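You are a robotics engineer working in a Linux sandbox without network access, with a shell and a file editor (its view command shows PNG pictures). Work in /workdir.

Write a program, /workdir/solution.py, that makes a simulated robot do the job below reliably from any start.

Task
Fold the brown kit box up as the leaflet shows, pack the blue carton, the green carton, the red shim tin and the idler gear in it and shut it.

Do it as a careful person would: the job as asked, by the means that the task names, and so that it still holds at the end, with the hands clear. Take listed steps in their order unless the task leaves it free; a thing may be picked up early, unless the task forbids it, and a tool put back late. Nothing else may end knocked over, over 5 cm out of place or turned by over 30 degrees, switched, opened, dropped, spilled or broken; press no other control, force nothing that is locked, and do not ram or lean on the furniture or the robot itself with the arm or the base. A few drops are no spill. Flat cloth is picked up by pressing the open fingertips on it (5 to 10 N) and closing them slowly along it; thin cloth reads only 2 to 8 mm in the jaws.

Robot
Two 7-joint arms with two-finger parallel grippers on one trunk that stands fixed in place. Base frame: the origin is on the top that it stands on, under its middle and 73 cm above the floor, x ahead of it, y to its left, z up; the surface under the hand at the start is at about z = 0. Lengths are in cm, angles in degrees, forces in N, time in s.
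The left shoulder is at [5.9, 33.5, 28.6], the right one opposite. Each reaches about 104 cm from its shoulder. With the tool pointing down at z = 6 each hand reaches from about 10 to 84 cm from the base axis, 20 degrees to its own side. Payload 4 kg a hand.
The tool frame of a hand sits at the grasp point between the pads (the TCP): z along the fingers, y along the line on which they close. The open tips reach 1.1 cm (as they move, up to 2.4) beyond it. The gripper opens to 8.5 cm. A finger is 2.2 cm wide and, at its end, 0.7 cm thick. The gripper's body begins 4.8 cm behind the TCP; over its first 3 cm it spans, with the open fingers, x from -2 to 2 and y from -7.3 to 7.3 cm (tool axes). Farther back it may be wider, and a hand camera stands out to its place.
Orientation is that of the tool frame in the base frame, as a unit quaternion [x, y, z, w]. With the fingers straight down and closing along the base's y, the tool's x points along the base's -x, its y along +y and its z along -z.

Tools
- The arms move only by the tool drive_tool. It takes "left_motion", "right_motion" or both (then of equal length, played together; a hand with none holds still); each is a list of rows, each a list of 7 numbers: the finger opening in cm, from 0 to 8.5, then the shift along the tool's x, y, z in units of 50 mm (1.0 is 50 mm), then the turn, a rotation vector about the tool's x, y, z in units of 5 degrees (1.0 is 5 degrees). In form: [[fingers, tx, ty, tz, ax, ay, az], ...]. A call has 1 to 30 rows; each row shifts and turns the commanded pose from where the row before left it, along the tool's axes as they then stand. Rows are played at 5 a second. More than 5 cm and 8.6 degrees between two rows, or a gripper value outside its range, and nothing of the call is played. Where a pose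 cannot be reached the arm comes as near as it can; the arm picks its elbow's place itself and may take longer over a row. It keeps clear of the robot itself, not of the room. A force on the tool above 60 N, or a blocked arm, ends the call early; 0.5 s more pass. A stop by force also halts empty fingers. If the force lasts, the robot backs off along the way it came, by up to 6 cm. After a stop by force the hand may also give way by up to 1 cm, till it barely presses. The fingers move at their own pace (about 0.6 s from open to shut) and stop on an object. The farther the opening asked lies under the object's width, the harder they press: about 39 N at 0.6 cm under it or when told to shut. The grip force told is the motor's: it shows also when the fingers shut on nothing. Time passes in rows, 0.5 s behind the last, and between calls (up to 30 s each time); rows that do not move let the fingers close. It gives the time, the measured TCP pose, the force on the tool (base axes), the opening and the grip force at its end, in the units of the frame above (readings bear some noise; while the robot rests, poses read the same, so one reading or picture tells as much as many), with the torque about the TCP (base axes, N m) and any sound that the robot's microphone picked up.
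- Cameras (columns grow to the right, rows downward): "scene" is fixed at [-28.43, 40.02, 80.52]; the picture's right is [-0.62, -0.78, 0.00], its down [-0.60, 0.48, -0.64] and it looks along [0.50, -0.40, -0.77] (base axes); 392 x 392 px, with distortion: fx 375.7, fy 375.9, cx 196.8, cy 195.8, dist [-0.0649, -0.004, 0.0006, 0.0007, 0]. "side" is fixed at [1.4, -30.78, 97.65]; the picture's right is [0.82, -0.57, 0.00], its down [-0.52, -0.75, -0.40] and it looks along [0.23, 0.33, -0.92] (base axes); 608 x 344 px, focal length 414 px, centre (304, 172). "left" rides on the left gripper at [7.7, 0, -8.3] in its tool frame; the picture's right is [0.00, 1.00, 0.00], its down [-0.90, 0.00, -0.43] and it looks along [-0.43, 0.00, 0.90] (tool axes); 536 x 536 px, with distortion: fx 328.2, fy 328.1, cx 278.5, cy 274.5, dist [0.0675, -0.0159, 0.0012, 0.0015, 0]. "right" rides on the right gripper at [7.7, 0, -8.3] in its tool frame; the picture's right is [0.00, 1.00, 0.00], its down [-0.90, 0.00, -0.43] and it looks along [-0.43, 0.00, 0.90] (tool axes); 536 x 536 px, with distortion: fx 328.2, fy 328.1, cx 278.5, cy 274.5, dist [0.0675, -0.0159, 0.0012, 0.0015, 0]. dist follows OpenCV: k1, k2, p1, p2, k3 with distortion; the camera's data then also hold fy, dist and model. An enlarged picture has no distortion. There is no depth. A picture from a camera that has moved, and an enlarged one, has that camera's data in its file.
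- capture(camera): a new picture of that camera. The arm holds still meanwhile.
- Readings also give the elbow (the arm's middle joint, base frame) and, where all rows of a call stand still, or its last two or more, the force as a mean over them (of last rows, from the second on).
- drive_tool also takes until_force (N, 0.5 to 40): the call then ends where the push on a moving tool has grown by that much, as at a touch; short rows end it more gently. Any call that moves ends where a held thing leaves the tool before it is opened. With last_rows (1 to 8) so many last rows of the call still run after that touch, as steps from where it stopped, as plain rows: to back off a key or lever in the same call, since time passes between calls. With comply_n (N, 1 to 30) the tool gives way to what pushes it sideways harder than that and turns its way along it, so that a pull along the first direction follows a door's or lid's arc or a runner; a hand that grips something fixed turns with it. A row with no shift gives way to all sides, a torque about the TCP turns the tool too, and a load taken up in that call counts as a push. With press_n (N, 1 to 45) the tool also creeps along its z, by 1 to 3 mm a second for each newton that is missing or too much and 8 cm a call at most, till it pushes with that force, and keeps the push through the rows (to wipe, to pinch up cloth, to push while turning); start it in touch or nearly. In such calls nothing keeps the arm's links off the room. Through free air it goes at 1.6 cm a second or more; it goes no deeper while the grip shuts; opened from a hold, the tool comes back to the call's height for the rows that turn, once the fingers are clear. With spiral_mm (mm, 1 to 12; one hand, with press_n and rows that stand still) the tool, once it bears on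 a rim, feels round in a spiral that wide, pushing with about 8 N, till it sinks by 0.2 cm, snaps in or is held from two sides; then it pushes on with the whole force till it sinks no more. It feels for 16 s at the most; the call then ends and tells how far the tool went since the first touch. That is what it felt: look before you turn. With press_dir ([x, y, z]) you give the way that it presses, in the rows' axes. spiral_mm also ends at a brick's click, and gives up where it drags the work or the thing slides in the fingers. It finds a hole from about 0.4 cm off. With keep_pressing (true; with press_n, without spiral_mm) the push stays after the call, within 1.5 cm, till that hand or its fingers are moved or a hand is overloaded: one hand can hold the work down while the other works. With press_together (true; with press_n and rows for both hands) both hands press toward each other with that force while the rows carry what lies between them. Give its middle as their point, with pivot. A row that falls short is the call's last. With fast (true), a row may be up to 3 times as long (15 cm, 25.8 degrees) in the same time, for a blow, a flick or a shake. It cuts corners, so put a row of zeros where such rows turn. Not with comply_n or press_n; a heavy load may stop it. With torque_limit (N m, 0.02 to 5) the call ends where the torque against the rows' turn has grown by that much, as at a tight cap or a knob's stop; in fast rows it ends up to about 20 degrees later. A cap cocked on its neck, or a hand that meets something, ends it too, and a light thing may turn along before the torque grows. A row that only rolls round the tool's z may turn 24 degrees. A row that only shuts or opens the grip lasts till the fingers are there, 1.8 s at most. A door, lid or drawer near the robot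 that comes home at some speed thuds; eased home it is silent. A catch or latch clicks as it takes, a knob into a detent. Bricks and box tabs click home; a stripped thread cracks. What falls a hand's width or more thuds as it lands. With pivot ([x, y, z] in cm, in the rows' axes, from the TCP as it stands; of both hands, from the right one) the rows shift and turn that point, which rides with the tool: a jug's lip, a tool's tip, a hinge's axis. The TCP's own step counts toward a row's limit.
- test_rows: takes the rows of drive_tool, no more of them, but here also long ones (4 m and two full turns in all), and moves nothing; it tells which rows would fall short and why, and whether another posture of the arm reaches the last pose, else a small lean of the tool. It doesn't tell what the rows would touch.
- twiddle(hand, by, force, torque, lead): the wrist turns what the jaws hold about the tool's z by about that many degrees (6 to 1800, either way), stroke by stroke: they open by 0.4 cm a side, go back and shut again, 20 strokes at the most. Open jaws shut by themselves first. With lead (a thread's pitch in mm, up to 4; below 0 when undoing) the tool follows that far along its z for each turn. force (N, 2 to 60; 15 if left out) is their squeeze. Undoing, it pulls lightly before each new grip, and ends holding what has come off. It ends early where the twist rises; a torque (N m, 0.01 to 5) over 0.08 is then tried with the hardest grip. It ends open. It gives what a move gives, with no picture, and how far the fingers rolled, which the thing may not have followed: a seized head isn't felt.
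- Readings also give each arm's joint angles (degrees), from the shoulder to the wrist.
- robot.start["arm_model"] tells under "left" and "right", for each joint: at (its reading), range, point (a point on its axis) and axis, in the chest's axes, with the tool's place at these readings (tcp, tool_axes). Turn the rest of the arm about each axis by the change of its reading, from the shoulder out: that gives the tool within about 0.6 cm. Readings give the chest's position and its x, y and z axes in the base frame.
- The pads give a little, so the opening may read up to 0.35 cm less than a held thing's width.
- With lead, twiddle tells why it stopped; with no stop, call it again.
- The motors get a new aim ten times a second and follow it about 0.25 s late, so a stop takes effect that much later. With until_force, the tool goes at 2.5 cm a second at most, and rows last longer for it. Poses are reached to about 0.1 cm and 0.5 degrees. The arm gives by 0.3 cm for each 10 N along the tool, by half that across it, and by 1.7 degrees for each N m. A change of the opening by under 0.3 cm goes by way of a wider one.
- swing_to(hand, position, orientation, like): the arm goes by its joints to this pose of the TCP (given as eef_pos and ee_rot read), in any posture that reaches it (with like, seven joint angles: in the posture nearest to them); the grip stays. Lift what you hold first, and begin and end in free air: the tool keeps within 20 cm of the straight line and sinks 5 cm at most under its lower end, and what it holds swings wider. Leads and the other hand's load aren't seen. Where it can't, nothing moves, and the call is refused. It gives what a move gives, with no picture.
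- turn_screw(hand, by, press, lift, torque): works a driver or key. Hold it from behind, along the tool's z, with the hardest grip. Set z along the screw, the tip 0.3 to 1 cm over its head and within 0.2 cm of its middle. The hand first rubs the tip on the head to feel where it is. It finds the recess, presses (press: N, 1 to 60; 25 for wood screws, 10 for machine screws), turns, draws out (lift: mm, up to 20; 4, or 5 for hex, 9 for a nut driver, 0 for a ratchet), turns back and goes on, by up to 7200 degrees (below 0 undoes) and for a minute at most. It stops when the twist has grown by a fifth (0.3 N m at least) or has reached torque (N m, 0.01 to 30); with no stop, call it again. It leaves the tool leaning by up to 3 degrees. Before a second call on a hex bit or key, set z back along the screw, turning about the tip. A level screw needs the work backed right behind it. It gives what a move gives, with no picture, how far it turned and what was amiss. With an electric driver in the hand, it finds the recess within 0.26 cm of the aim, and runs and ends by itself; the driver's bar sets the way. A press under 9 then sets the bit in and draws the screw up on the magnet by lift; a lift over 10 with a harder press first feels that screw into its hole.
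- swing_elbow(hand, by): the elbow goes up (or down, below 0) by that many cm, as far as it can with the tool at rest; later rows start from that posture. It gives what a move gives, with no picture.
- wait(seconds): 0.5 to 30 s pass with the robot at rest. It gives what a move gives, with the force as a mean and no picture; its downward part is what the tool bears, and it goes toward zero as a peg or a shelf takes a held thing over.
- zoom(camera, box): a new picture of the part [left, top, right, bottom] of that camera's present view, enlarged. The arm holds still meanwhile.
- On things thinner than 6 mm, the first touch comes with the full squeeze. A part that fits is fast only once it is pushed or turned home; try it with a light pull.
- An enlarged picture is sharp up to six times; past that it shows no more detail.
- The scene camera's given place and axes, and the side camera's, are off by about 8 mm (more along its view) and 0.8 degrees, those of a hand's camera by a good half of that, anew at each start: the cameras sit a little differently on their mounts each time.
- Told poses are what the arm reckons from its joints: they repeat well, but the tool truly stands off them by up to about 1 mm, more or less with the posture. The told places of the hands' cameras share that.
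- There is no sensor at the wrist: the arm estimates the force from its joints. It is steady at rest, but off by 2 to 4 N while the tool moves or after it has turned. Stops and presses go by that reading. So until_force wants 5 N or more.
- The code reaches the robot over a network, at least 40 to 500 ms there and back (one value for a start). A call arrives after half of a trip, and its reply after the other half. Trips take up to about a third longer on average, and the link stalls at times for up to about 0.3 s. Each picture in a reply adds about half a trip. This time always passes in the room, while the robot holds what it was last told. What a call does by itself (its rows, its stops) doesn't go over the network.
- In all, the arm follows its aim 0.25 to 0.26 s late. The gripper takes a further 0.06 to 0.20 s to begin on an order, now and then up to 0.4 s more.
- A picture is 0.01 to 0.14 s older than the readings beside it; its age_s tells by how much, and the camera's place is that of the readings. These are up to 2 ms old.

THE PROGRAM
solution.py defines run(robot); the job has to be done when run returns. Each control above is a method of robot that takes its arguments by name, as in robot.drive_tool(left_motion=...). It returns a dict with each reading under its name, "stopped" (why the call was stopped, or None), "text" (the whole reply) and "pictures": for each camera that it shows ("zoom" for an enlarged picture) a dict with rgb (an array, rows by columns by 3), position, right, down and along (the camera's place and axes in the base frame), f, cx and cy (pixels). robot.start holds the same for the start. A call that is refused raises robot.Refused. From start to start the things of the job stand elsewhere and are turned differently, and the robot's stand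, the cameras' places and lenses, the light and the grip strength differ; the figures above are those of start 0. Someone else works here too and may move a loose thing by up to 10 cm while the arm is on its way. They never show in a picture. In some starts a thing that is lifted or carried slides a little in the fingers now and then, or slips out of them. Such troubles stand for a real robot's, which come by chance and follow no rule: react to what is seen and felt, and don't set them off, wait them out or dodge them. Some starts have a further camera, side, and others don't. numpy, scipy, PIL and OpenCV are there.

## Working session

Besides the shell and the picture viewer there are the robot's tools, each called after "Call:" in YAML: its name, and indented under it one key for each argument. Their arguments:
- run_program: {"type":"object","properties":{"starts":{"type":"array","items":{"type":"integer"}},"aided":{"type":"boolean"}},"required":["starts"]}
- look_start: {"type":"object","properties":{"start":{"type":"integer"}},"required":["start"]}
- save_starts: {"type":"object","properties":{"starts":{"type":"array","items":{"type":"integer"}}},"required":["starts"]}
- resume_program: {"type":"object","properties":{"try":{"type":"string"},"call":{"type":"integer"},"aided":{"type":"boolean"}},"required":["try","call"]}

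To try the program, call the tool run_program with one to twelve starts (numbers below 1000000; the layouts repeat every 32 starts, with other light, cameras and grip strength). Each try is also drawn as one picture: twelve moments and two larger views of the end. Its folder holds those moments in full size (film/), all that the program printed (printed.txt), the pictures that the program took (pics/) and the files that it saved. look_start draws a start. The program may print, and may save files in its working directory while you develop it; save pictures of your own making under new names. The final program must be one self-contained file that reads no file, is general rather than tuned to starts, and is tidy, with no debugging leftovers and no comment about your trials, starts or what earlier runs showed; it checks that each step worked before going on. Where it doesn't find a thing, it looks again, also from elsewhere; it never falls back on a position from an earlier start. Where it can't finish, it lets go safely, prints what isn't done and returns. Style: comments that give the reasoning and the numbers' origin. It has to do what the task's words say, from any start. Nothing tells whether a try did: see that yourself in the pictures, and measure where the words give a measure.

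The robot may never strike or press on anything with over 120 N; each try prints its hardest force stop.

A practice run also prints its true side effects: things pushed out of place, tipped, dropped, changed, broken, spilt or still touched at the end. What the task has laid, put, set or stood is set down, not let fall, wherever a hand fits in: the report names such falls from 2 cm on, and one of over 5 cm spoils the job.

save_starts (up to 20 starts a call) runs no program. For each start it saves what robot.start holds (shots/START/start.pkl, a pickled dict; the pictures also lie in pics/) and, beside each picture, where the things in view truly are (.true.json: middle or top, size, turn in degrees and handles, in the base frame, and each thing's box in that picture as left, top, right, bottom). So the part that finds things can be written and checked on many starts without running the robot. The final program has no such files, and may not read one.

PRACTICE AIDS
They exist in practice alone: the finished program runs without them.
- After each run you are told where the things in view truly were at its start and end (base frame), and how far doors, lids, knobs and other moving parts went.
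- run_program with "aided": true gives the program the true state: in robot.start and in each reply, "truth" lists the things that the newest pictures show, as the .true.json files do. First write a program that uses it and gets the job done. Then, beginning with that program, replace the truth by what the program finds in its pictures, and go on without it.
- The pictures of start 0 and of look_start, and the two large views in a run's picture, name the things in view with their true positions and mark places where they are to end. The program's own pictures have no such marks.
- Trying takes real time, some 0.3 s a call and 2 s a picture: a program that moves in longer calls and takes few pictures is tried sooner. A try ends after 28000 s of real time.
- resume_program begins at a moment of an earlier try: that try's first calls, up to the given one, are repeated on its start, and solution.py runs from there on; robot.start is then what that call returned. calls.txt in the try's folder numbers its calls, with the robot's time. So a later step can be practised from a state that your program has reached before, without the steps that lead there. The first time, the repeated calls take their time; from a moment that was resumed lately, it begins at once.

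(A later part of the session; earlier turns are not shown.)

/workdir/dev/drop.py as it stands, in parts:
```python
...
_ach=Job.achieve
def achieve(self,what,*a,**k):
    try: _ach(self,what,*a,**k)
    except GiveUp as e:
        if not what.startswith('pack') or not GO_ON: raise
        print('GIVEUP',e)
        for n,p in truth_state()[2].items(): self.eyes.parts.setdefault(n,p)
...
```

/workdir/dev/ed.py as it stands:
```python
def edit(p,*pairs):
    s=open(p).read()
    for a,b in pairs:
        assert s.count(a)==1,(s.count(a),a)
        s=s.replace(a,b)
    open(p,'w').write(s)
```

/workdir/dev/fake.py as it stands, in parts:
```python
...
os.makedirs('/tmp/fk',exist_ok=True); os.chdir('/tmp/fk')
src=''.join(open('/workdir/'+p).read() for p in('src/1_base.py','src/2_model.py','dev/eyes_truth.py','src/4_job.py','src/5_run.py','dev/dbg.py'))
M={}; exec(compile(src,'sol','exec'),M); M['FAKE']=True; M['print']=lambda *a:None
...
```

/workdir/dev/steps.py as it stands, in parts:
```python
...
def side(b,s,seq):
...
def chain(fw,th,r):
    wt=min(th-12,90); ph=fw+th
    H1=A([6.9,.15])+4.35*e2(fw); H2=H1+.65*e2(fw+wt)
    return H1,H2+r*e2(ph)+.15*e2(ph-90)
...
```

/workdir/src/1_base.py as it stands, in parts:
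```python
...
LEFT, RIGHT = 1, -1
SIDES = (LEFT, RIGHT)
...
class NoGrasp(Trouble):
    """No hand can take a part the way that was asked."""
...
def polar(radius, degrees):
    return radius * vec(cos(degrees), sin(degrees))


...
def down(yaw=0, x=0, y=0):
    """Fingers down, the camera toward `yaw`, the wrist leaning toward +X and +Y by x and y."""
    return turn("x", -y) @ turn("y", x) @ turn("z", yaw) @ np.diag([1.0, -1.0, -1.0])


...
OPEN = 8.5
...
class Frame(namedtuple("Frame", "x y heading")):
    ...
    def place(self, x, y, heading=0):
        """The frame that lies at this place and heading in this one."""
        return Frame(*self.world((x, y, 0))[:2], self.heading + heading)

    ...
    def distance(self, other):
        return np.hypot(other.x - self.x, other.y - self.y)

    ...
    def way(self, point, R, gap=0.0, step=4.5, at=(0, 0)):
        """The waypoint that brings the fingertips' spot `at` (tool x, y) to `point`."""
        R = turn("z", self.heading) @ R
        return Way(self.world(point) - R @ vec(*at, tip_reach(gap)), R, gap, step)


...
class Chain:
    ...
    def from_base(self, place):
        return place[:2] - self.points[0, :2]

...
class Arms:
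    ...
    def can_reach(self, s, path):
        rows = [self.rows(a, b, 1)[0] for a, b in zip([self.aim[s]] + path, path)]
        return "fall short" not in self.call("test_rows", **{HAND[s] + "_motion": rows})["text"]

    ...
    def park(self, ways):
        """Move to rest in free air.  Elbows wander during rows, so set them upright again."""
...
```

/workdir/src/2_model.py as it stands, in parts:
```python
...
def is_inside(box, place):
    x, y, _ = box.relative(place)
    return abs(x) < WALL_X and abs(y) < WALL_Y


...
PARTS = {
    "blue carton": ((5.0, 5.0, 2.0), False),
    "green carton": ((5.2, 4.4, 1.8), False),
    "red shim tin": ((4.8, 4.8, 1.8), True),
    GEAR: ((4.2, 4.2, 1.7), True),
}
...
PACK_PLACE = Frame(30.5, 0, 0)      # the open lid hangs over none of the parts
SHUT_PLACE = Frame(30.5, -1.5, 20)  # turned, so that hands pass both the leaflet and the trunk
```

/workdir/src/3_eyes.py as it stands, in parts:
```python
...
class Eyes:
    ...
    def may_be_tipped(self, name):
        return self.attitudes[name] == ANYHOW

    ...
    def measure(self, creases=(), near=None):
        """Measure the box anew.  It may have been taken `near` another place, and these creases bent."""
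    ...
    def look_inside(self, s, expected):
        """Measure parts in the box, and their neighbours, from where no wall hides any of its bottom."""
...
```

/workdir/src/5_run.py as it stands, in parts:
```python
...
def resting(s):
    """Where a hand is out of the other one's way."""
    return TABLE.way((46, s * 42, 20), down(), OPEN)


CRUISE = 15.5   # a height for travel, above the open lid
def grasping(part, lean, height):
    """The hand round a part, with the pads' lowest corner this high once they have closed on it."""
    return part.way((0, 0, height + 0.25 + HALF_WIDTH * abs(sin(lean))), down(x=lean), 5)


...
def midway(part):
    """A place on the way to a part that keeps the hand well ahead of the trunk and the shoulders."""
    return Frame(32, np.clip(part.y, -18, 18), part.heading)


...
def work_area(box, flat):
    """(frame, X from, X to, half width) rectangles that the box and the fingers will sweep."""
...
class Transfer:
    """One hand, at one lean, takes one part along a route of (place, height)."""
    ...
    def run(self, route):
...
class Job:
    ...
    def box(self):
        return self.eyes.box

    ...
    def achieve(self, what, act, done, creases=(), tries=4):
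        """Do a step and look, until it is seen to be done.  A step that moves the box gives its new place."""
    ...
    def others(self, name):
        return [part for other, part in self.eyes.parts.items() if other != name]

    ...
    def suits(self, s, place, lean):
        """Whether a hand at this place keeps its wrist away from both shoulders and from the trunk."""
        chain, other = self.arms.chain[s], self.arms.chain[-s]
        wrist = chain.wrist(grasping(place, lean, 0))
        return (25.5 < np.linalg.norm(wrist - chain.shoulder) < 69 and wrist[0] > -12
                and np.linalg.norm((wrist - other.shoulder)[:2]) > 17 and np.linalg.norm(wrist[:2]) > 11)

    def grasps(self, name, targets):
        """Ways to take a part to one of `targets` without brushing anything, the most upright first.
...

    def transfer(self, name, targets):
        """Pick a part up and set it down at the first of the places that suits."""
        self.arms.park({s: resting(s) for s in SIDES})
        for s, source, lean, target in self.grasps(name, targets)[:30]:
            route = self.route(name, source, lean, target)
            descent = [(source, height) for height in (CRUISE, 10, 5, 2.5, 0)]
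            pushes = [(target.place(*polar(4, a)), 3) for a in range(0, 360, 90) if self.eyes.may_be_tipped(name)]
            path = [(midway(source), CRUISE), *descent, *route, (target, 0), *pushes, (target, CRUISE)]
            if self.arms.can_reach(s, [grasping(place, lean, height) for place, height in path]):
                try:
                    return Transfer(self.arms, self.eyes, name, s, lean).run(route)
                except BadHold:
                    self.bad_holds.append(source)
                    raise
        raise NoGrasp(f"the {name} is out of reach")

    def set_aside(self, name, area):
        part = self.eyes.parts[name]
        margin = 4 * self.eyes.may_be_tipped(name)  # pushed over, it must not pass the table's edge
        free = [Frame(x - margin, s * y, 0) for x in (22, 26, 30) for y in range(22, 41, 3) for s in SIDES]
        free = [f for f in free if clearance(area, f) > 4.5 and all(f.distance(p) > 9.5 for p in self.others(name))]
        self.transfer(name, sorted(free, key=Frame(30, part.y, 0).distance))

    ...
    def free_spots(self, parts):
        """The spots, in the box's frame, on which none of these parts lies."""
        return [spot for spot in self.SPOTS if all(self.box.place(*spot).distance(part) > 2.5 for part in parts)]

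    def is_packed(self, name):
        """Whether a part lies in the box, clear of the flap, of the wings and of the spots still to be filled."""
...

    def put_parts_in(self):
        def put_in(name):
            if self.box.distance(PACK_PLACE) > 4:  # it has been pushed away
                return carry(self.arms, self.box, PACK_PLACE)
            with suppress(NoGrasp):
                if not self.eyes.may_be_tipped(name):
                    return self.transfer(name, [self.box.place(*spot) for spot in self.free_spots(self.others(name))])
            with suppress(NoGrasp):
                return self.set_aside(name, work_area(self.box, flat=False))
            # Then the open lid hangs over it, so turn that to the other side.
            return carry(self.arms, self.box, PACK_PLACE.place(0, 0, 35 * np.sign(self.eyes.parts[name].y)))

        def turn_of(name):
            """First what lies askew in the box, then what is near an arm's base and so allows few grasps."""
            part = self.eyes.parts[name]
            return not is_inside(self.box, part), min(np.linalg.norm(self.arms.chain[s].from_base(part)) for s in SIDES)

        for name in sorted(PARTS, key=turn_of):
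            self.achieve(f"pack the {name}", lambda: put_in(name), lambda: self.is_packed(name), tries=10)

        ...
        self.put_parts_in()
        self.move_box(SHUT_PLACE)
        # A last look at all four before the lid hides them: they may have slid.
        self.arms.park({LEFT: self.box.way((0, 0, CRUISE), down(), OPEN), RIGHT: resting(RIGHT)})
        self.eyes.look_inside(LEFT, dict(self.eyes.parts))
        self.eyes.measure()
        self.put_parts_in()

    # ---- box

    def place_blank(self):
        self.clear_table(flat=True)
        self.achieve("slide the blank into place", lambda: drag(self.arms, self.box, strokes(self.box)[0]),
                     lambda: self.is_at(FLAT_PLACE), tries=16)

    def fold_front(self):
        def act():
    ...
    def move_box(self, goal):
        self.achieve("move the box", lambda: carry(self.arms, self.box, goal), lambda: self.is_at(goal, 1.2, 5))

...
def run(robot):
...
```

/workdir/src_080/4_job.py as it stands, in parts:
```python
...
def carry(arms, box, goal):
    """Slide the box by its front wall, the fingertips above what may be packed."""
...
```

```bash
cd /workdir && grep -l "slipped" runs/*/log.txt runs/*/printed.txt 2>/dev/null | while read f; do echo "$f: $(grep -A1 slipped $f | tr '\n' ' ' | cut -c22-190)"; done; ./lgd 083 48 140 60 | grep -v LOWQ | tail -22 | cut -c1-140
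```

```text
runs/071_start63/log.txt: to pack the blue carton: the blue carton slipped out #216 t447 transfer b e0.2 q0.90 [30.6,0,0]  
runs/075_start106/log.txt: to pack the blue carton: the blue carton slipped out #216 t412 transfer b e0.2 q0.89 [30.5,0,0]  
runs/082_start43/log.txt: to pack the red shim tin: the red shim tin slipped out #423 t758 is_tipped,transfer i e0.3[-3.5,-3.6] g e0.1[-3.1,3.7] r e0.2[2.1,5.9] q0.90 <r[-10.1,-22.2,0.9] tilt0 ? 
runs/083_start48/log.txt: to pack the blue carton: the blue carton slipped out #707 t1251 transfer b e0.2 q0.90 <b[-6.9,23.7,1] tilt0 ? err0.3> [33,-0.8,-1]  
runs/080_start114/printed.txt: to pack the red shim tin: the red shim tin slipped out Stopped: could not shut the lid. Not done: shutting the lid. 
runs/080_start115/printed.txt: to pack the green carton: the green carton slipped out The box is folded, packed and shut. 
runs/080_start119/printed.txt: to pack the red shim tin: the red shim tin slipped out The box is folded, packed and shut. 
tip,tr r e0.3[-3.1,-3.6] g e0.3[-3.2,3.4] i e0.2[2.5,5.6] <i[2.4,5.7,1.2] tilt0 ? err0.1> [31.2,0.3,1] back=36
T idler gear: not round
tip,tr r e0.2[-3.2,-3.6] g e0.4[-3.2,3.4] i e0.2[2.4,5.7] <i[2.5,5.6,1.2] tilt0 ? err0.3> [g[-3.3,3.3]] [i[2.3,5.5]] [33.1,-0.8,-1] 
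tip,tr r e0.1[-3.2,-3.6] g e0.3[-3.1,3.4] i e0.2[2.5,5.6] i e0.4 <i[-5.7,-21.2,0.9] tilt0  err0.4> [i[26.9,-22]] [33.1,-0.8,-1] 
tr i e0.3 r e0.1[-3.2,-3.6] g e0.0[-3.3,3.1] i e0.2[2.8,-3.6] <i[2.8,-3.6,1.2] tilt0  err0.2> [i[2.7,-3.7]] [33.1,-0.8,-1] 
T blue carton: DROP wall
tr b e0.1 <b[0.9,-6.6,4.1] tilt32 ? err1.7> [b[0.7,-6.7]] [33.1,-0.8,-1] 
T blue carton: the blue carton has moved
tr r e0.2[-3.2,-3.6] g e0.1[-3.3,3.1] i e0.2[2.8,-3.6] b e0.8[0.9,-6.6] <b[0.9,-6.6,4.1] tilt32 ? err0.8> [33.1,-0.8,-1] 
tip,lay_flat,tr r e0.1[-3.1,-3.6] g e0.0[-3.3,3.1] i e0.3[2.9,-3.6] b e0.8[0.9,-6.6] b e0.1 b e0.2 <b[-5.8,22.8,1] tilt0 ? err0.2> [b[27.4,2
tip,tr b e0.2 b e0.2 <b[-7.1,22.8,1] tilt0  err0.2> [33,-0.8,-1] 
tr b e0.2 b e0.2 <b[-7.2,23,1] tilt0  err0.2> [33,-0.8,-1] 
tr b e0.2 b e0.3 <b[-7.4,23.1,1] tilt0  err0.3> [33,-0.8,-1] 
tr b e0.2 b e0.2 <b[-7.4,23.3,1] tilt0  err0.2> [33,-0.8,-1] 
tr b e0.2 b e0.2 <b[-7.4,23.4,1] tilt0  err0.2> [33,-0.8,-1] 
tr b e0.3 b e0.3 <b[-7.3,23.6,1] tilt0  err0.3> [33,-0.8,-1] 
   STOP 698 stopped in row 8 (left hand): the held thing left the tool
T blue carton: the blue carton slipped out
tr b e0.2 <b[-6.9,23.7,1] tilt0 ? err0.3> [33,-0.8,-1] 
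Stopped: could not pack the blue carton. Not done: packing the parts, shutting the lid.
The blue carton is not packed.
end <b[-6.9,23.7,1] tilt0 ? err0.3> [33,-0.8,-1] 
```

```bash
cd /workdir && awk -F'[# ]' '$2>=655 && $2<=700' runs/083_start48/v.txt | cut -c1-110; grep -E "^#(6[5-9]|7)" runs/083_start48/log.txt | cut -c1-100; for r in 071_start63 075_start106; do grep -B2 slipped runs/$r/log.txt | head -2 | cut -c1-100; done
```

```text
#655 transfer l[2.4,3.7,2.1]F[-0,1,1]g4.99 [0.1,0.1,-0.1] 
#656 transfer l[-7.6,23.5,3.7]F[0,-0,-1]g4.99 [0.1,0.1,-0.1] 
#657 transfer l[-7.6,23.4,0.2]F[-0,2,1]g4.99 [0.1,0.1,-0.1] 
#658 transfer l[-7.6,23.4,0.2]F[-0,1,0]g6.11 [0.1,0.1,-0.1] 
#659 transfer l[-7.6,23.4,5.2]F[-1,0,-1]g6.11 [0.1,0.1,-0.1] 
#660 transfer l[-7.6,23.4,5.2]F[-1,1,-2]g8.51 [0.1,0.1,-0.1] 
#662 transfer l[-1.3,18.9,15.7]F[1,-0,0]g8.51 [0.1,0.1,-0.1] 
#667 transfer l[12.3,43.2,18.7]F[0,-1,0]g8.51 r[13.7,-40.9,18.7]F[1,0,-1]g8.51 [0.1,0.1,-0.1] 
#669 transfer l[-7.7,23.6,15.6]F[-0,0,-2]g8.51 [0.1,0.1,-0.1] 
#670 transfer l[-7.6,23.6,5.2]F[0,1,-0]g8.51 [0.1,0.1,-0.1] 
#671 transfer l[-7.6,23.6,5.2]F[1,1,-1]g8.51 [0.1,0.1,-0.1] 
#673 transfer l[-7.7,23.6,5.7]F[-0,1,-2]g8.51 [0.1,0.1,-0.1] 
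#674 transfer l[-7.6,23.6,0.2]F[-0,0,2]g8.51 [0.1,0.1,-0.1] 
#675 transfer l[-7.6,23.6,0.2]F[-1,1,2]g4.99 [0.1,0.1,-0.1] 
#676 transfer l[2.5,3.7,6.9]F[0,0,-1]g4.99 [0.1,0.1,-0.1] 
#677 transfer l[2.5,3.7,2.2]F[0,0,1]g4.99 [0.1,0.1,-0.1] 
#678 transfer l[-7.5,23.6,3.8]F[1,1,-2]g4.99 [0.1,0.1,-0.1] 
#679 transfer l[-7.6,23.6,0.3]F[-1,-1,3]g4.99 [0.1,0.1,-0.1] 
#680 transfer l[-7.6,23.6,0.2]F[-1,-1,2]g6.11 [0.1,0.1,-0.1] 
#681 transfer l[-7.6,23.6,5.2]F[-0,-1,1]g6.11 [0.1,0.1,-0.1] 
#682 transfer l[-7.6,23.6,5.2]F[-0,-1,1]g8.51 [0.1,0.1,-0.1] 
#684 transfer l[-1.3,18.8,15.6]F[-1,-2,1]g8.51 [0.1,0.1,-0.1] 
#689 transfer l[12.3,43.1,18.8]F[-1,-2,1]g8.51 r[13.7,-41,18.7]F[-0,-0,-1]g8.51 [0.1,0.1,-0.1] 
#691 transfer l[-7.6,23.7,15.6]F[-1,-2,2]g8.51 [0.1,0.1,-0.1] 
#692 transfer l[-7.6,23.7,5.2]F[-1,-1,2]g8.51 [0.1,0.1,-0.1] 
#693 transfer l[-7.6,23.7,5.2]F[-1,-1,2]g8.51 [0.1,0.1,-0.1] 
#695 transfer l[-7.5,23.7,5.7]F[-2,-1,1]g8.51 [0.1,0.1,-0.1] 
#696 transfer l[-7.6,23.7,0.3]F[1,-2,1]g8.51 [0.1,0.1,-0.1] 
#697 transfer l[-7.6,23.7,0.3]F[1,-2,1]g4.99 [0.1,0.1,-0.1] 
#698 transfer l[-0.3,14.9,6.9]F[2,-2,0] [0.1,0.1,-0.1] 
#699 transfer l[2.4,3.8,6.9]F[0,-1,-0] [0.1,0.1,-0.1] 
#700 transfer l[-1.3,19,15.6]F[1,-1,0] [0.1,0.1,-0.1] 
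#77 t190 catch_front q1.00 [23.2,0.3,-1] front=89 top=91 inner=88 s+=89 fe+=90 s-=89
#666 t1187 transfer b e0.2 b e0.2 q0.89 <b[-7.4,23.4,1] tilt0  err0.2> [33,-0.8,-1] 
#688 t1223 transfer b e0.3 b e0.3 q0.89 <b[-7.3,23.6,1] tilt0  err0.3> [33,-0.8,-1] 
#707 t1251 transfer b e0.2 q0.90 <b[-6.9,23.7,1] tilt0 ? err0.3> [33,-0.8,-1] 
#711 t1255 end <b[-6.9,23.7,1] tilt0 ? err0.3> [33,-0.8,-1] 
#197 t417 transfer i e0.5 i e0.8[-2.6,3.6] q0.91 [i[-2.7,3.6]] [30.6,0,0] 
   STOP 207 stopped in row 9 (left hand): the held thing left the tool
#197 t388 transfer i e0.6 i e0.7[-2.7,3.6] q0.87 [i[-2.8,3.5]] [30.5,0,0] 
   STOP 207 stopped in row 8 (right hand): the held thing left the tool
```

```bash
cd /workdir && python3 - <<'E'
import sys; sys.path.insert(0,'dev')
from ed import edit
s=open('src/5_run.py').read()
a=s.index('    def transfer(self, name, targets):'); b=s.index('    def set_aside(')
s=s[:a]+'''    def plan(self, name, targets):
        """The hand, the lean and the route of the best grasp that the arm can really follow."""
        for s, source, lean, target in self.grasps(name, targets)[:30]:
            route = self.route(name, source, lean, target)
            descent = [(source, height) for height in (CRUISE, 10, 5, 2.5, 0)]
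            pushes = [(target.place(*polar(4.5, a)), 1) for a in range(0, 360, 90) if self.eyes.may_be_tipped(name)]
            path = [(midway(source), CRUISE), *descent, *route, (target, 0), *pushes, (target, CRUISE)]
            if self.arms.can_reach(s, [grasping(place, lean, height) for place, height in path]):
                return s, lean, route
        raise NoGrasp(f"the {name} is out of reach")

    def transfer(self, name, targets):
        """Pick a part up and set it down at the first of the places that suits."""
        self.arms.park({s: resting(s) for s in SIDES})
        s, lean, route = self.plan(name, targets)
        try:
            Transfer(self.arms, self.eyes, name, s, lean).run(route)
        except BadHold:
            self.bad_holds.append(route[0][0])
            raise
        if not is_inside(self.box, self.eyes.parts[name]) and any(is_inside(self.box, route[i][0]) for i in (0, -1)):
            self.look_into_box()  # it was taken out, or did not fit in: the others may not be where they were

    def look_into_box(self):
        self.arms.park({LEFT: self.box.way((0, 0, CRUISE), down(), OPEN), RIGHT: resting(RIGHT)})
        self.eyes.look_inside(LEFT, {name: part for name, part in self.eyes.parts.items() if is_inside(self.box, part)})

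'''+s[b:]
a=s.index('    def put_parts_in(self):'); b=s.index('    # ---- box')
s=s[:a]+'''    def unpacked(self):
        """What is still to be packed: first what lies amiss in the box, then what is near an arm's base."""
        def turn_of(name):
            part = self.eyes.parts[name]
            return not is_inside(self.box, part), min(np.linalg.norm(self.arms.chain[s].from_base(part)) for s in SIDES)

        return sorted((name for name in PARTS if not self.is_packed(name)), key=turn_of)

    def pack_next(self):
        """Put one part in, or do what has to come before that."""
        name = self.unpacked()[0]
        if self.box.distance(PACK_PLACE) > 4:  # it has been pushed away
            return carry(self.arms, self.box, PACK_PLACE)
        with suppress(NoGrasp):
            if not self.eyes.may_be_tipped(name):
                return self.transfer(name, [self.box.place(*spot) for spot in self.free_spots(self.others(name))])
        with suppress(NoGrasp):
            return self.set_aside(name, work_area(self.box, flat=False))
        # Then the open lid hangs over it, so turn that to the other side.
        return carry(self.arms, self.box, PACK_PLACE.place(0, 0, 35 * np.sign(self.eyes.parts[name].y)))

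    def pack(self):
        self.move_box(PACK_PLACE)
        self.achieve("pack the parts", self.pack_next, lambda: not self.unpacked(), tries=24)
        self.move_box(SHUT_PLACE)
        # A last look at all four before the lid hides them: they may have slid.
        self.look_into_box()
        self.eyes.measure()
        self.achieve("pack the parts", self.pack_next, lambda: not self.unpacked(), tries=10)

'''+s[b:]
open('src/5_run.py','w').write(s)
edit('dev/drop.py',("    try: _ach(self,what,*a,**k)\n","    if k.get('tries')==24: k['tries']=34\n    try: _ach(self,what,*a,**k)\n"))
E
./mk dev/drop.py; ls -d runs/07[0-9]*/mount.p | cut -c6-8 | uniq -c | tr '\n' ' '; time python3 dev/vany.py 'runs/07[15]*' UP 2>&1 | grep -v Warn | tail -10
```

```text
      8 070       8 071       1 072      12 075 ('blue carton', False, 'level') 28 miss 0 mean [0.19 0.92] max e 0.49 min q 0.68
('blue carton', True, 'level') 36 miss 0 mean [0.15 0.87] max e 0.47 min q 0.55
('green carton', False, 'level') 31 miss 3 mean [0.15 0.92] max e 0.32 min q 0.73
('green carton', True, 'level') 36 miss 0 mean [0.17 0.79] max e 0.62 min q 0.51
('idler gear', False, 'level') 20 miss 0 mean [0.29 0.93] max e 0.6 min q 0.9
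('idler gear', True, 'level') 36 miss 0 mean [0.44 0.89] max e 0.77 min q 0.73
('red shim tin', False, 'level') 23 miss 1 mean [0.17 0.95] max e 0.32 min q 0.92
('red shim tin', True, 'level') 36 miss 0 mean [0.19 0.96] max e 0.41 min q 0.92
18
real	0m31.589s
user	0m58.748s
sys	0m0.337s
```

```bash
cd /workdir && ls && cat mk && wc -l src/* && awk 'length > 120 {print FILENAME": "FNR": "length": "$0}' src/*
```

```text
__pycache__
dev
final_080.py
lg
lga
lgd
lge
lgs
mk
pics
runs
shots
solution.py
src
src_080
src_bak_0530
src_bak_0700
start0
tab.py
v
vw
#!/bin/bash
# mk [extra]: debug build;  mk final: the deliverable
cd /workdir
if [ "$1" = final ]; then cat src/[1-5]_*.py > solution.py; else cat src/[1-5]_*.py dev/dbg.py $1 > solution.py; fi
python3 -m py_compile solution.py; python3 -m pyflakes solution.py 2>/dev/null
true
  307 src/1_base.py
  114 src/2_model.py
  402 src/3_eyes.py
  375 src/4_job.py
  490 src/5_run.py
 1688 total
src/2_model.py: 33: 121:         ("back ear", ("side", side), EAR_X, 180, [(-6.6, 9.5), (-11.7, 9.5), (-11.7, 12.3), (-9.7, 13.3), (-6.6, 13.3)]),
src/2_model.py: 34: 124:         ("wing", "lid", WING_Y, side * 90, [(-11.9, WING_Y), (-13.4, 11), (-15.8, 12.15), (-22.1, 12.15), (-23.4, WING_Y)]),
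src/2_model.py: 46: 123:     "lid": [dict(zip(LID_PARTS, angles)) for angles in ((40, 47, 50, 96, 96), (87, 80, 90, 95, 95), (87, 94, 85, 95, 95))],
src/3_eyes.py: 175: 124:         values = least_squares(lambda v: np.r_[tolerance * np.arctan(misses(v, chosen) / tolerance), springs * (v - start)],
src/3_eyes.py: 182: 122:     return max((fit_box(views, *rough, creases) for rough in settle_box(views, guesses, creases)), key=lambda fit: fit[2])
src/3_eyes.py: 227: 122:             return (paint & ~taken)[close].mean() < 0.03 and grey[body].mean() > 0.4 + 0.35 * grey[around & ~close].mean()
src/3_eyes.py: 233: 121:         mask = morph(ndimage.binary_fill_holes(mask), cv2.MORPH_OPEN, 13) if is_round else morph(mask, cv2.MORPH_OPEN, 3)
src/3_eyes.py: 356: 121:             places = {Frame(*(box[:2] + polar(6, a)), box.heading + h) for a in (0, 120, 240) for h in (-30, 30)} | {box}
src/4_job.py: 163: 121:     arms.move({LEFT: [astride(on_inner_wall(90, hook), lean) for hook, lean in ((70, 35), (90, 19), (110, 0), (135, -3))]
src/5_run.py: 255: 121:             return sum(hold.distance(bad) < 1.5 and abs(sin(hold.heading - bad.heading)) < 0.4 for bad in self.bad_holds)
```

```bash
cd /workdir && cat src/4_job.py
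```

```text
# ---------------------------------------------------------------- folding

def hold_down(box, x, y, R, force):
    """Waypoints that press the shut fingers on the box's bottom (the arm gives 0.03 cm per N)."""
    corner = abs(R[2, 0]) * HALF_WIDTH + abs(R[2, 1]) * PAD
    touch = CARD + corner
    return [box.way((x, y, 8), R), box.way((x, y, touch + 0.6), R),
            box.way((x, y, touch - 0.15 - 0.032 * force), R, step=0.4)]


def pushing(panel, x, z, step=0.7):
    """Upright, shut fingers whose narrow side faces the panel frame's -X, its low corner at (x, z)."""
    return panel.way((x + HALF_WIDTH, 0, z), down(), step=step)


def stand_up(arms, s, panel, width, holding):
    """Stand a flat panel upright.  Its frame lies on its crease, with X toward its cut edge.

    Nothing fits under the card.  So the fingertip stands on the table and aims about 1 cm
    into the edge, which presses with some 10 N, and friction takes the edge up.  Let go, the
    panel keeps a slope, and the second pass gets the tip well behind it.
    """
    def path(points, step):
        return [pushing(panel, *point, step) for point in points]

    outside = width + 0.7
    arms.move({s: path([(outside, 8), (outside, 0.7)], 4.5) + path([(outside, -0.1), (width - 1.2, -0.1)], 0.5),
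               -s: holding}, wait=0.2)
    first = [polar(width - 1.1, a) for a in (5, 12, 20, 30, 40, 50, 62, 75)]
    second = [((width - 0.3) * cos(a) + CARD / 2, max(width * sin(a) - 1.2, 0.1)) for a in range(10, 91, 10)]
    arms.move({s: path(first, 1) + path([polar(width + 0.4, 50), (outside, 2), (outside, 0.1)], 2) + path(second, 1)})


def drag(arms, box, goal):
    """Slide the flat blank with the fingertips of both hands.

    A pressed panel rubs on the table at its corners.  The blank turns with the fingers only
    if they are about as far apart as these, so they press on small, outlying panels.
    """
    spots = [(x, s * y) for s in SIDES for x, y in
             ((14, 0), (14, 6), (9.2, 11.3), (3, 11.6), (-3, 11.6), (-9, 11.3), (-18.7, 10.4),
              (-25.6, 5), (-25.6, 0), (-15, 4), (4, 6), (-4, 6))]
    # The arms give and the card creeps under the pads, so the hands go a tenth farther.
    tracks = [np.array([box.toward(goal, share).world((*spot, 0)) for share in np.linspace(0, 1.1, 7)])
              for spot in spots]
    tracks = [t for t in tracks if 9.5 < t[:, 0].min() and t[:, 0].max() < 33.5]
    pairs = [{LEFT: a, RIGHT: b} for a in tracks for b in tracks if a[:, 1].min() > 2 and b[:, 1].max() < -2]
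    if not pairs:
        raise Trouble("the blank cannot be reached with both hands")
    pair = max(pairs, key=lambda p: np.linalg.norm(p[LEFT][0] - p[RIGHT][0]))
    for lean in (0, 8, 16, 24, 30):
        R = down(x=lean)
        if all(arms.chain[s].span(TABLE.way(p, R)) > 26.5 for s in SIDES for p in pair[s]):
            break
    arms.move({s: hold_down(TABLE, *pair[s][0, :2], R, 8) for s in SIDES})
    # A leaning finger that is pushed tip first would dig in, so the press is regulated.
    slides = {s: [arms.aim[s]._replace(p=arms.aim[s].p + p - track[0], step=1.5) for p in track]
              for s, track in pair.items()}
    arms.move(slides, wait=0.2, press_n=12, press_dir=(-R[2]).tolist())
    arms.move({s: [arms.above(s, 6)] for s in SIDES})
    arms.sync()
    return goal


def raise_side(arms, box, s):
    """Stand up one side wall.

    It must rest above 80 degrees, or its front ear stands too high for the front wall to
    roll over.  That takes a bend of about 150, against the ears, which splay meanwhile.
    """
    x = 2   # ahead of the middle, where the wrists have room
    side = box.place(x, s * WALL_Y, s * 90)

    def behind(angle, step=0.7):
        return pushing(side, *(polar(3.3, angle) + polar(CARD / 2, angle - 90) + (0, CARD / 2)), step)

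    stand_up(arms, s, side, WALL, hold_down(box, x, -s * 4, down(-s * 60, y=-s * 15), 25))
    arms.move({s: [behind(a) for a in np.linspace(100, 168, 7)]}, wait=3)
    arms.move({s: [behind(a, 2) for a in (135, 105, 75)] + [pushing(side, 2, 8, 4.5)],
               -s: [arms.aim[-s]] * 3 + [arms.above(-s, 8)]})


def fold_ear(arms, box, s, end):
    """Fold in the ear at the front (end +1) or the back (-1) of a side.

    Ears must rest square, or they stand on the wall that is to rise: that takes 160 degrees.
    """
    def behind(angle, z=1.5):
        return box.way((end * (EAR_X + 3.8 * cos(angle) + 2 * PAD * sin(angle)),
                        s * (WALL_Y + CARD / 2 - 3.8 * sin(angle) + HALF_WIDTH * cos(angle)), z), down(s * 90))

    arms.move({s: [behind(-65, 8), behind(-65)],
               -s: hold_down(box, 2 * end, -s * 4, down(-s * 60, y=-s * 15), 25)})
    arms.move({s: [behind(a) for a in np.linspace(-35, 157, 9)]}, wait=1.6)
    away = [behind(100), behind(70, 2.5)]
    if end > 0:
        # That has pushed the still loose side outward, so nudge it square again.
        side = box.place(4, s * WALL_Y, s * 90)
        away += [behind(0, 3.3), behind(-40, 3.3), pushing(side, 2, 3.3, 4.5),
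                 pushing(side, -0.5, 3.3), pushing(side, -0.5, 3.3), pushing(side, 1, 3.3)]
    arms.move({s: away})
    arms.move({hand: [arms.above(hand, 7)] for hand in SIDES})


def on_inner_wall(wall, hook):
    """(X, z) of a spot on the inner wall's back, for the front wall's angle and the hook's own."""
    top = (WALL_X, CARD / 2) + polar(TOP_X - WALL_X, wall)
    top += polar(INNER_X - TOP_X, wall + min(hook - 12, 90))
    return top + polar(3.2, wall + hook) + polar(CARD / 2, wall + hook - 90)


def roll_front(arms, box):
    """Raise the front wall, roll its inner wall over the ears and set the tabs in their slots."""
    def tip(point, edge, step=0.7):
        return box.way((point[0], 0, point[1]), down(), step=step, at=(edge * HALF_WIDTH, 0))

    stand_up(arms, LEFT, box.place(TOP_X, 0), END_X - TOP_X,
             hold_down(box, -5, 0, down(-90, x=-14, y=-14), 38))
    # The top creases give first and make a hook, which, pushed from behind, takes the
    # wall up and passes over the ears.
    arms.move({LEFT: [tip(on_inner_wall(a, 91 - a / 8), -1) for a in (10, 30, 50, 70, 85, 90)]})
    # Rolling the hook down also draws the ears and the sides square.
    arms.move({LEFT: [tip(on_inner_wall(90, a), 1) for a in (88, 104, 120, 135)]
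               + [tip((3.8, 1.5), 1, 0.4), tip((3.9, 0.8), 1, 0.4)]})
    # The tabs now scrape over the bottom.  They jam unless the push is low, slow and rising;
    # it takes about 22 N, so an aim 2 cm beyond the wall.  A rub downward clicks them home.
    arms.move({LEFT: [tip(point, 1, 0.08) for point in ((4.4, 0.8), (6.8, 1.5), (8.3, 1.7), (8.5, 1.7))]
               + [tip(point, 1, 0.2) for point in ((8, 1), (7, 0.8))]})
    arms.move({LEFT: [tip((4.5, 1.1), 1), tip((4.5, 8), 1, 4.5)], RIGHT: [arms.aim[RIGHT], arms.above(RIGHT, 8)]})


def press_front(arms, box):
    """The left hand keeps the front wall just closed, the right one presses its tabs home."""
    def over(y, z, step=4.5):
        return box.way((DOUBLE_X - 0.25, y, z), down(-90, y=-22), step=step)

    arms.grip(LEFT, arms.gap(LEFT) + 0.05)
    # The wall's top is 4.65 high; aiming the tip's corner 1 cm lower presses with some 30 N.
    arms.move({RIGHT: [over(-12, 9), over(-5.5, 7), over(-5.5, 6), over(-5.5, 3.9, 0.3)]}, wait=0.6)
    arms.move({RIGHT: [over(-5.5, 7), over(-12, 10)]})
    arms.grip(LEFT, arms.gap(LEFT) + 2)
    arms.move({LEFT: [arms.above(LEFT, 8)]})


def catch_front(arms, box):
    """Close a rolled front wall that has sprung open, between the fingers of one hand.

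    The outer finger sets the wall upright.  The hand leans outward at first, so that the
    inner finger passes over the inner wall's end.
    """
    y, face = 3, WALL_X + CARD / 2

    def outside(x, z, gap=8, step=1):
        return box.way((x, y, z), down(90, x=40), gap, step, at=(0, gap / 2))

    def astride(point, lean):
        gap = (face - 0.1 - point[0]) / cos(lean) + 3.5 * max(sin(-lean), 0)
        return box.way((point[0], y, point[1]), down(90, x=lean), gap, 0.5, at=(0, -gap / 2))

    arms.move({LEFT: [outside(14, 10, step=4.5), outside(13, 5, step=4.5), outside(11.3, 2, step=2)],
               RIGHT: hold_down(box, -5.2, -2, down(-90, x=-14, y=-10), 25)})
    arms.move({LEFT: [outside(9, 2.5), outside(8, 3.2)] + [outside(face - 0.2, 3.4, gap) for gap in (8, 5, 5)]})
    arms.move({LEFT: [astride(on_inner_wall(90, hook), lean) for hook, lean in ((70, 35), (90, 19), (110, 0), (135, -3))]
               + [astride(point, -6) for point in ((3.9, 1.4), (4, 0.75), (4.4, 0.7))]})
    # Both walls stick to their pads.  Rocking outward thus lifts the tabs over the bottom
    # as the hand squeezes, and rocking back pushes them down into their slots.
    for leans in ([-6], [-4, -2, 0, 2], [0, -4, -8, -8, -4, 0]):
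        arms.move({LEFT: [box.way((DOUBLE_X - 0.2 + 1.7 * sin(a), y, 0.8), down(90, x=a)) for a in leans]}, wait=1.6)
    arms.move({RIGHT: [arms.above(RIGHT, 9)]})
    press_front(arms, box)


def pinch_front(arms, box, s, y=0.0, z=1.3, lean=0.0, play=0.0):
    """Take the box by its three-ply front wall, which may stand up to `play` farther out."""
    def astride(height, room):
        return box.way((DOUBLE_X + room / 2, y, height), down(s * 90, y=lean), 3.4 + room)

    arms.move({s: [astride(9, play), astride(z, play), astride(z, play / 2), astride(z, 0)]})
    if not 2 * CARD < arms.grip(s) < 4 * CARD:
        raise Trouble("the front wall is not rolled over the ears")


def lock_front(arms, box):
    """Squeeze a front wall that stands but has not clicked, which brings the tabs over their slots."""
    pinch_front(arms, box, LEFT, y=3)
    press_front(arms, box)


def carry(arms, box, goal):
    """Slide the box by its front wall, the fingertips above what may be packed."""
    pinch_front(arms, box, LEFT, z=2.9)
    arms.move({LEFT: [goal.way((DOUBLE_X, 0, 2.9), down(90), step=1)]})
    arms.grip(LEFT, 3)
    arms.move({LEFT: [arms.above(LEFT, 7)]})
    return goal


def lid_points(back, lid, flap):
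    """(X, z) of the flap's crease and of its cut end, for the three creases' angles."""
    crease = (-WALL_X, CARD / 2) + polar(WALL, 180 - back) + polar(LID, 180 - back - lid)
    return crease, crease + polar(FLAP, 180 - back - lid - flap)


# The upright lid stands a little behind its crease, so that the back wall stays off the ears.
LID_X = -7.3
FLAP_Z = CARD / 2 + WALL + LID


def on_lid(box, s, z, gap, step=4.5):
    """Astride the upright lid from above, leaning aside to leave room for the other hand."""
    return box.way((LID_X, s * 4, z), down(s * 90, y=s * 22), gap, step)


def pinch_lid(arms, box, s):
    arms.move({s: [on_lid(box, s, FLAP_Z - 2, 2.5, 1.5)]})
    if not CARD / 2 < arms.grip(s) < 2 * CARD:
        raise Trouble("the lid is not in the fingers")


def raise_lid(arms, box, angles):
    """Stand back wall and lid upright at LID_PLACE; the right hand ends holding the lid.

    The left hand tips the box nose down, so that the right one can fork the flap's end in
    mid air; the box is then set down again while that end goes on up.  The end sticks to
    the pad where it meets it, and the least push along the lid would buckle the crease
    between lid and back wall.  So the finger meets it low and then draws it upward.
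    """
    nose = vec(WALL_X + CARD / 2, 0, 0)
    chord = lid_points(angles["back"], angles["lid"], angles["flap"])[1] - (-WALL_X, CARD / 2)
    slope, length = wrap(180 - bearing(chord)), np.linalg.norm(chord)
    # (tilt, lift, step ahead): 3 cm ahead let the flat lid rise past the trunk; then rising
    # and drawing back keeps the leaning hand off what stands in front.
    tipping = [(0, 0, 3), (10, 1.3, 3), (20, 3.3, 2), (30, 4, 0)] if slope < 25 else [(0, 0, 0)]

    def tipped(point, tilt, lift, ahead):
        return nose + turn("y", tilt) @ (vec(*point) - nose) + (ahead, 0, lift)

    def carrier(tip):
        return LID_PLACE.way(tipped((DOUBLE_X, 0, 1.3), *tip), turn("y", tip[0]) @ down(90), step=2.5)

    def fork(tip, angle, offset, gap=8):
        x, z = (-WALL_X, CARD / 2) + polar(length, 180 - angle)
        return LID_PLACE.way(tipped((x, -4.5, z), *tip) + offset, down(-90, y=-15), gap, at=(0, gap / 2))

    pinch_front(arms, box, LEFT)
    top = vec(*tipping[-1])
    arms.move({LEFT: [carrier(tip) for tip in tipping], RIGHT: [fork(top, slope, (6, -12, 4))]})
    arms.move({RIGHT: [fork(top, slope, offset) for offset in ((-1.5, 0, 3), (-1.5, 0, -3), (-0.35, 0, -3))]})
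    shares = np.linspace(0, 1, 26)
    arms.move({LEFT: [carrier((1 - u) * top) for u in shares],
               RIGHT: [fork((1 - u) * top, slope + u * (90 - slope), (0, 0, min(3 * u - 2, -1.3))) for u in shares]
               + [fork((0, 0, 0), 90, (-0.3, 0, -1.3), 2.5)]})
    pinch_lid(arms, LID_PLACE, RIGHT)
    arms.grip(LEFT, 3)
    arms.move({LEFT: [arms.above(LEFT, 8)]})


def fold_wing(arms, box, s):
    """Fold one wing of the lid, which the other hand holds upright.

    Wings only enter the box if they rest past square, so each is creased flat on the lid.
    A pinched lid swivels easily; hence the wing is twisted and squeezed, never just pushed.
    """
    crease = vec(LID_X, s * WING_Y, 12.5)

    def pinching(angle, gap, r=2.2):
        Q = turn("z", -s * angle)
        return box.way(crease + Q @ (0, s * r, 0), Q @ down(s * 90, y=s * 14), gap)

    def astride(angle, gap, r=2.2, step=1):
        """One finger on the wing's back, the other behind the lid, the crease between them."""
        out, ahead = polar(r, angle) + polar(CARD / 2, angle - 90)
        R = turn("z", s * min(45, 90 - angle / 2)) @ down(s * 90, y=s * 6)
        return box.way(crease + (ahead, s * out, 0), R, gap, step, at=(-HALF_WIDTH, s * gap / 2))

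    def beside(ahead, out, gap):
        return box.way(crease + (ahead, s * out, 0), down(s * 90, y=s * 6), gap)

    arms.move({s: [beside(8, 7, 4), pinching(0, 4, 6.5), pinching(0, 4)]})
    if arms.grip(s) > CARD / 2:
        arms.move({s: [pinching(a, 0) for a in range(8, 113, 8)]})
        arms.move({s: [pinching(104, 1.2), pinching(80, 1.2, 2.4), pinching(56, 1.2, 2.4),
                       pinching(50, 1.2, 6.5), pinching(0, 2, 6.5)]})
    else:
        arms.move({s: [pinching(0, 2, 6.5)]})
    for _ in range(3):
        arms.move({s: [astride(25, 3.8, 5.5, 2), astride(45, 3.8, step=2), astride(70, 3.8), astride(90, 3.8),
                       astride(110, 3.1), astride(130, 2.4), astride(150, 1.6, 2.4)]})
        arms.move({s: [astride(168, 0.6, 2.6), astride(178, 0, 2.6)]}, wait=2)
        two_ply = 1.6 * CARD < arms.gap(s) < 3.4 * CARD
        arms.move({s: [beside(1.5, -0.4, 4.5), beside(1.8, 0.3, 5.5), beside(1.8, 5, 5.5)]})
        if two_ply:
            return
    raise Trouble("a wing would not fold")


def hand_over(arms, box):
    """Pass the upright lid from the right hand to the left."""
    arms.move({LEFT: [box.way((LID_X, 13, 19), down(90, y=14), 4), on_lid(box, LEFT, 19, 4, 3)]})
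    pinch_lid(arms, box, LEFT)
    arms.grip(RIGHT, 3)
    arms.move({RIGHT: [on_lid(box, RIGHT, 19, 3), box.way((LID_X, -15, 19), down(-90, y=-14), 3)]})


def fold_flap(arms, box):
    """With the lid in the left hand: take the box to SHUT_PLACE, crease the flap, lay the lid back."""
    def pinching(angle, gap=0, r=1.3, back=90):
        x, z = lid_points(back, 0, 0)[0] + ((LID_X + WALL_X) * (back == 90), 0)
        Q = turn("y", angle + back - 90)
        return SHUT_PLACE.way(vec(x, 3, z) + Q @ (0, 0, r), Q @ down(90, y=0.6 * (back - 40)), gap)

    arms.move({RIGHT: [box.way((DOUBLE_X, -11, 12), down(-90, y=-15), 5)]})
    pinch_front(arms, box, RIGHT, y=-4, lean=-15, play=2.6)  # the springy back wall has pushed the box ahead
    arms.move({LEFT: [on_lid(SHUT_PLACE, LEFT, FLAP_Z - 2, 0, 1)],
               RIGHT: [SHUT_PLACE.way((DOUBLE_X, -4, 1.3), down(-90, y=-15), step=1)]})
    arms.grip(LEFT, 1.5)
    arms.move({LEFT: [pinching(0, 1.5)._replace(step=1)]})
    if arms.grip(LEFT) < CARD / 2:
        raise Trouble("the flap is not in the fingers")
    # 96 degrees leave the flap at 45, and the back wall by now rests at 40.
    arms.move({LEFT: [pinching(a) for a in range(8, 97, 8)]}, wait=2)
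    arms.move({LEFT: [pinching(70)] + [pinching(45, back=b) for b in (90, 80, 70, 60, 50, 42)]})
    arms.move({s: [arms.aim[s]._replace(gap=3)] for s in SIDES}, wait=0.2)
    arms.move({LEFT: [pinching(45, 3, 8, 42)], RIGHT: [arms.above(RIGHT, 8)]})


def shut_lid(arms, box, angles):
    """Swing the lid over, tuck its flap behind the front wall and press it down.

    The left hand's rear finger pushes the lid, 2.2 cm from the flap's crease, while its
    front finger bends the flap.  The right hand keeps the box from sliding: first in front,
    then, against the push on the flap, from behind.
    """
    rear, front, bent = 2.2, 1.7, 118

    def fork(point, gap=8, lean=0, step=2):
        return box.way((point[0], 0, point[1]), down(90, x=lean), gap, step, at=(0, -gap / 2))

    def on_top(slope):
        return (-WALL_X, WALL + CARD / 2) + polar(LID - rear, slope) + polar(CARD / 2, slope + 90)

    def tucking(slope, flap):
        span = (rear, -CARD / 2) + polar(front, -flap) + polar(CARD / 2, 90 - flap)
        return fork(on_top(slope), np.linalg.norm(span), -slope - bearing(span), 0.7)

    def stop(x, y, z, lean_x, lean_y, step=4.5):
        return box.way((x, y, z), down(-90, x=lean_x, y=lean_y), step=step)

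    slope, lid = lid_slope(angles), np.clip(angles["lid"], 0, 50)
    if slope > 90:
        swing = [lid_points(back, lid, 0)[0] - (CARD / 2, rear) for back in np.linspace(angles["back"], 90 - lid, 6)]
    else:
        swing = [lid_points(angles["back"], angles["lid"], 0)[0] - polar(rear, slope)]
    start = swing[0] + polar(2, min(slope, 90) + 90)
    swing += [on_top(a) for a in np.linspace(80 - 0.7 * lid, 42, 5) if a < slope]
    arms.move({LEFT: [fork((max(start[0], -8), 22), step=4.5), fork(start + (0, 9), step=4.5), fork(start, step=4.5)],
               RIGHT: [stop(9.5, -10, 10, 8, -30)]})
    if slope > 42:
        arms.move({RIGHT: [stop(9, -4, 3, 8, -30), stop(7.9, -4, 3, 8, -30, 0.6)]})
        arms.move({LEFT: [fork(p) for p in swing]})
    arms.move({RIGHT: [stop(8.3, -11, 6, 8, -30), stop(5, -14, 5, 0, -15), stop(-12.5, -13, 3, 10, -8),
                       stop(-12.5, -2, 2.5, -2, -10), stop(-7.9, -2, 2.5, -4, -14, 0.8)]})
    # The fingers follow their orders up to 0.6 s late, so each stage waits for them.
    slope = np.clip(slope, 13, 27)
    arms.move({LEFT: [fork(on_top(slope + 6)), fork(on_top(slope), 8, 20 - slope), tucking(slope, 45)]}, wait=0.4)
    arms.move({LEFT: [tucking(min(slope, 30 - flap / 15), flap) for flap in np.linspace(45, bent, 6)]}, wait=0.8)
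    if not arms.move({LEFT: [tucking(a, bent) for a in np.linspace(min(slope, 22), 12, 4)]}, until_force=14):
        raise Trouble("the flap met the front wall")
    # The front finger rises before it opens, so that it passes over the front wall.
    arms.move({LEFT: [fork(on_top(11.5), arms.aim[LEFT].gap, 22)]})
    arms.move({LEFT: [fork(on_top(11), 3.2, 5), fork(on_top(11), 5)]}, wait=0.4)
    arms.move({LEFT: [fork(on_top(a), 5, step=0.5) for a in (7, 3, 0, -1)]}, wait=0.4, until_force=16)
    arms.move({s: [arms.above(s, 8)] for s in SIDES})
```

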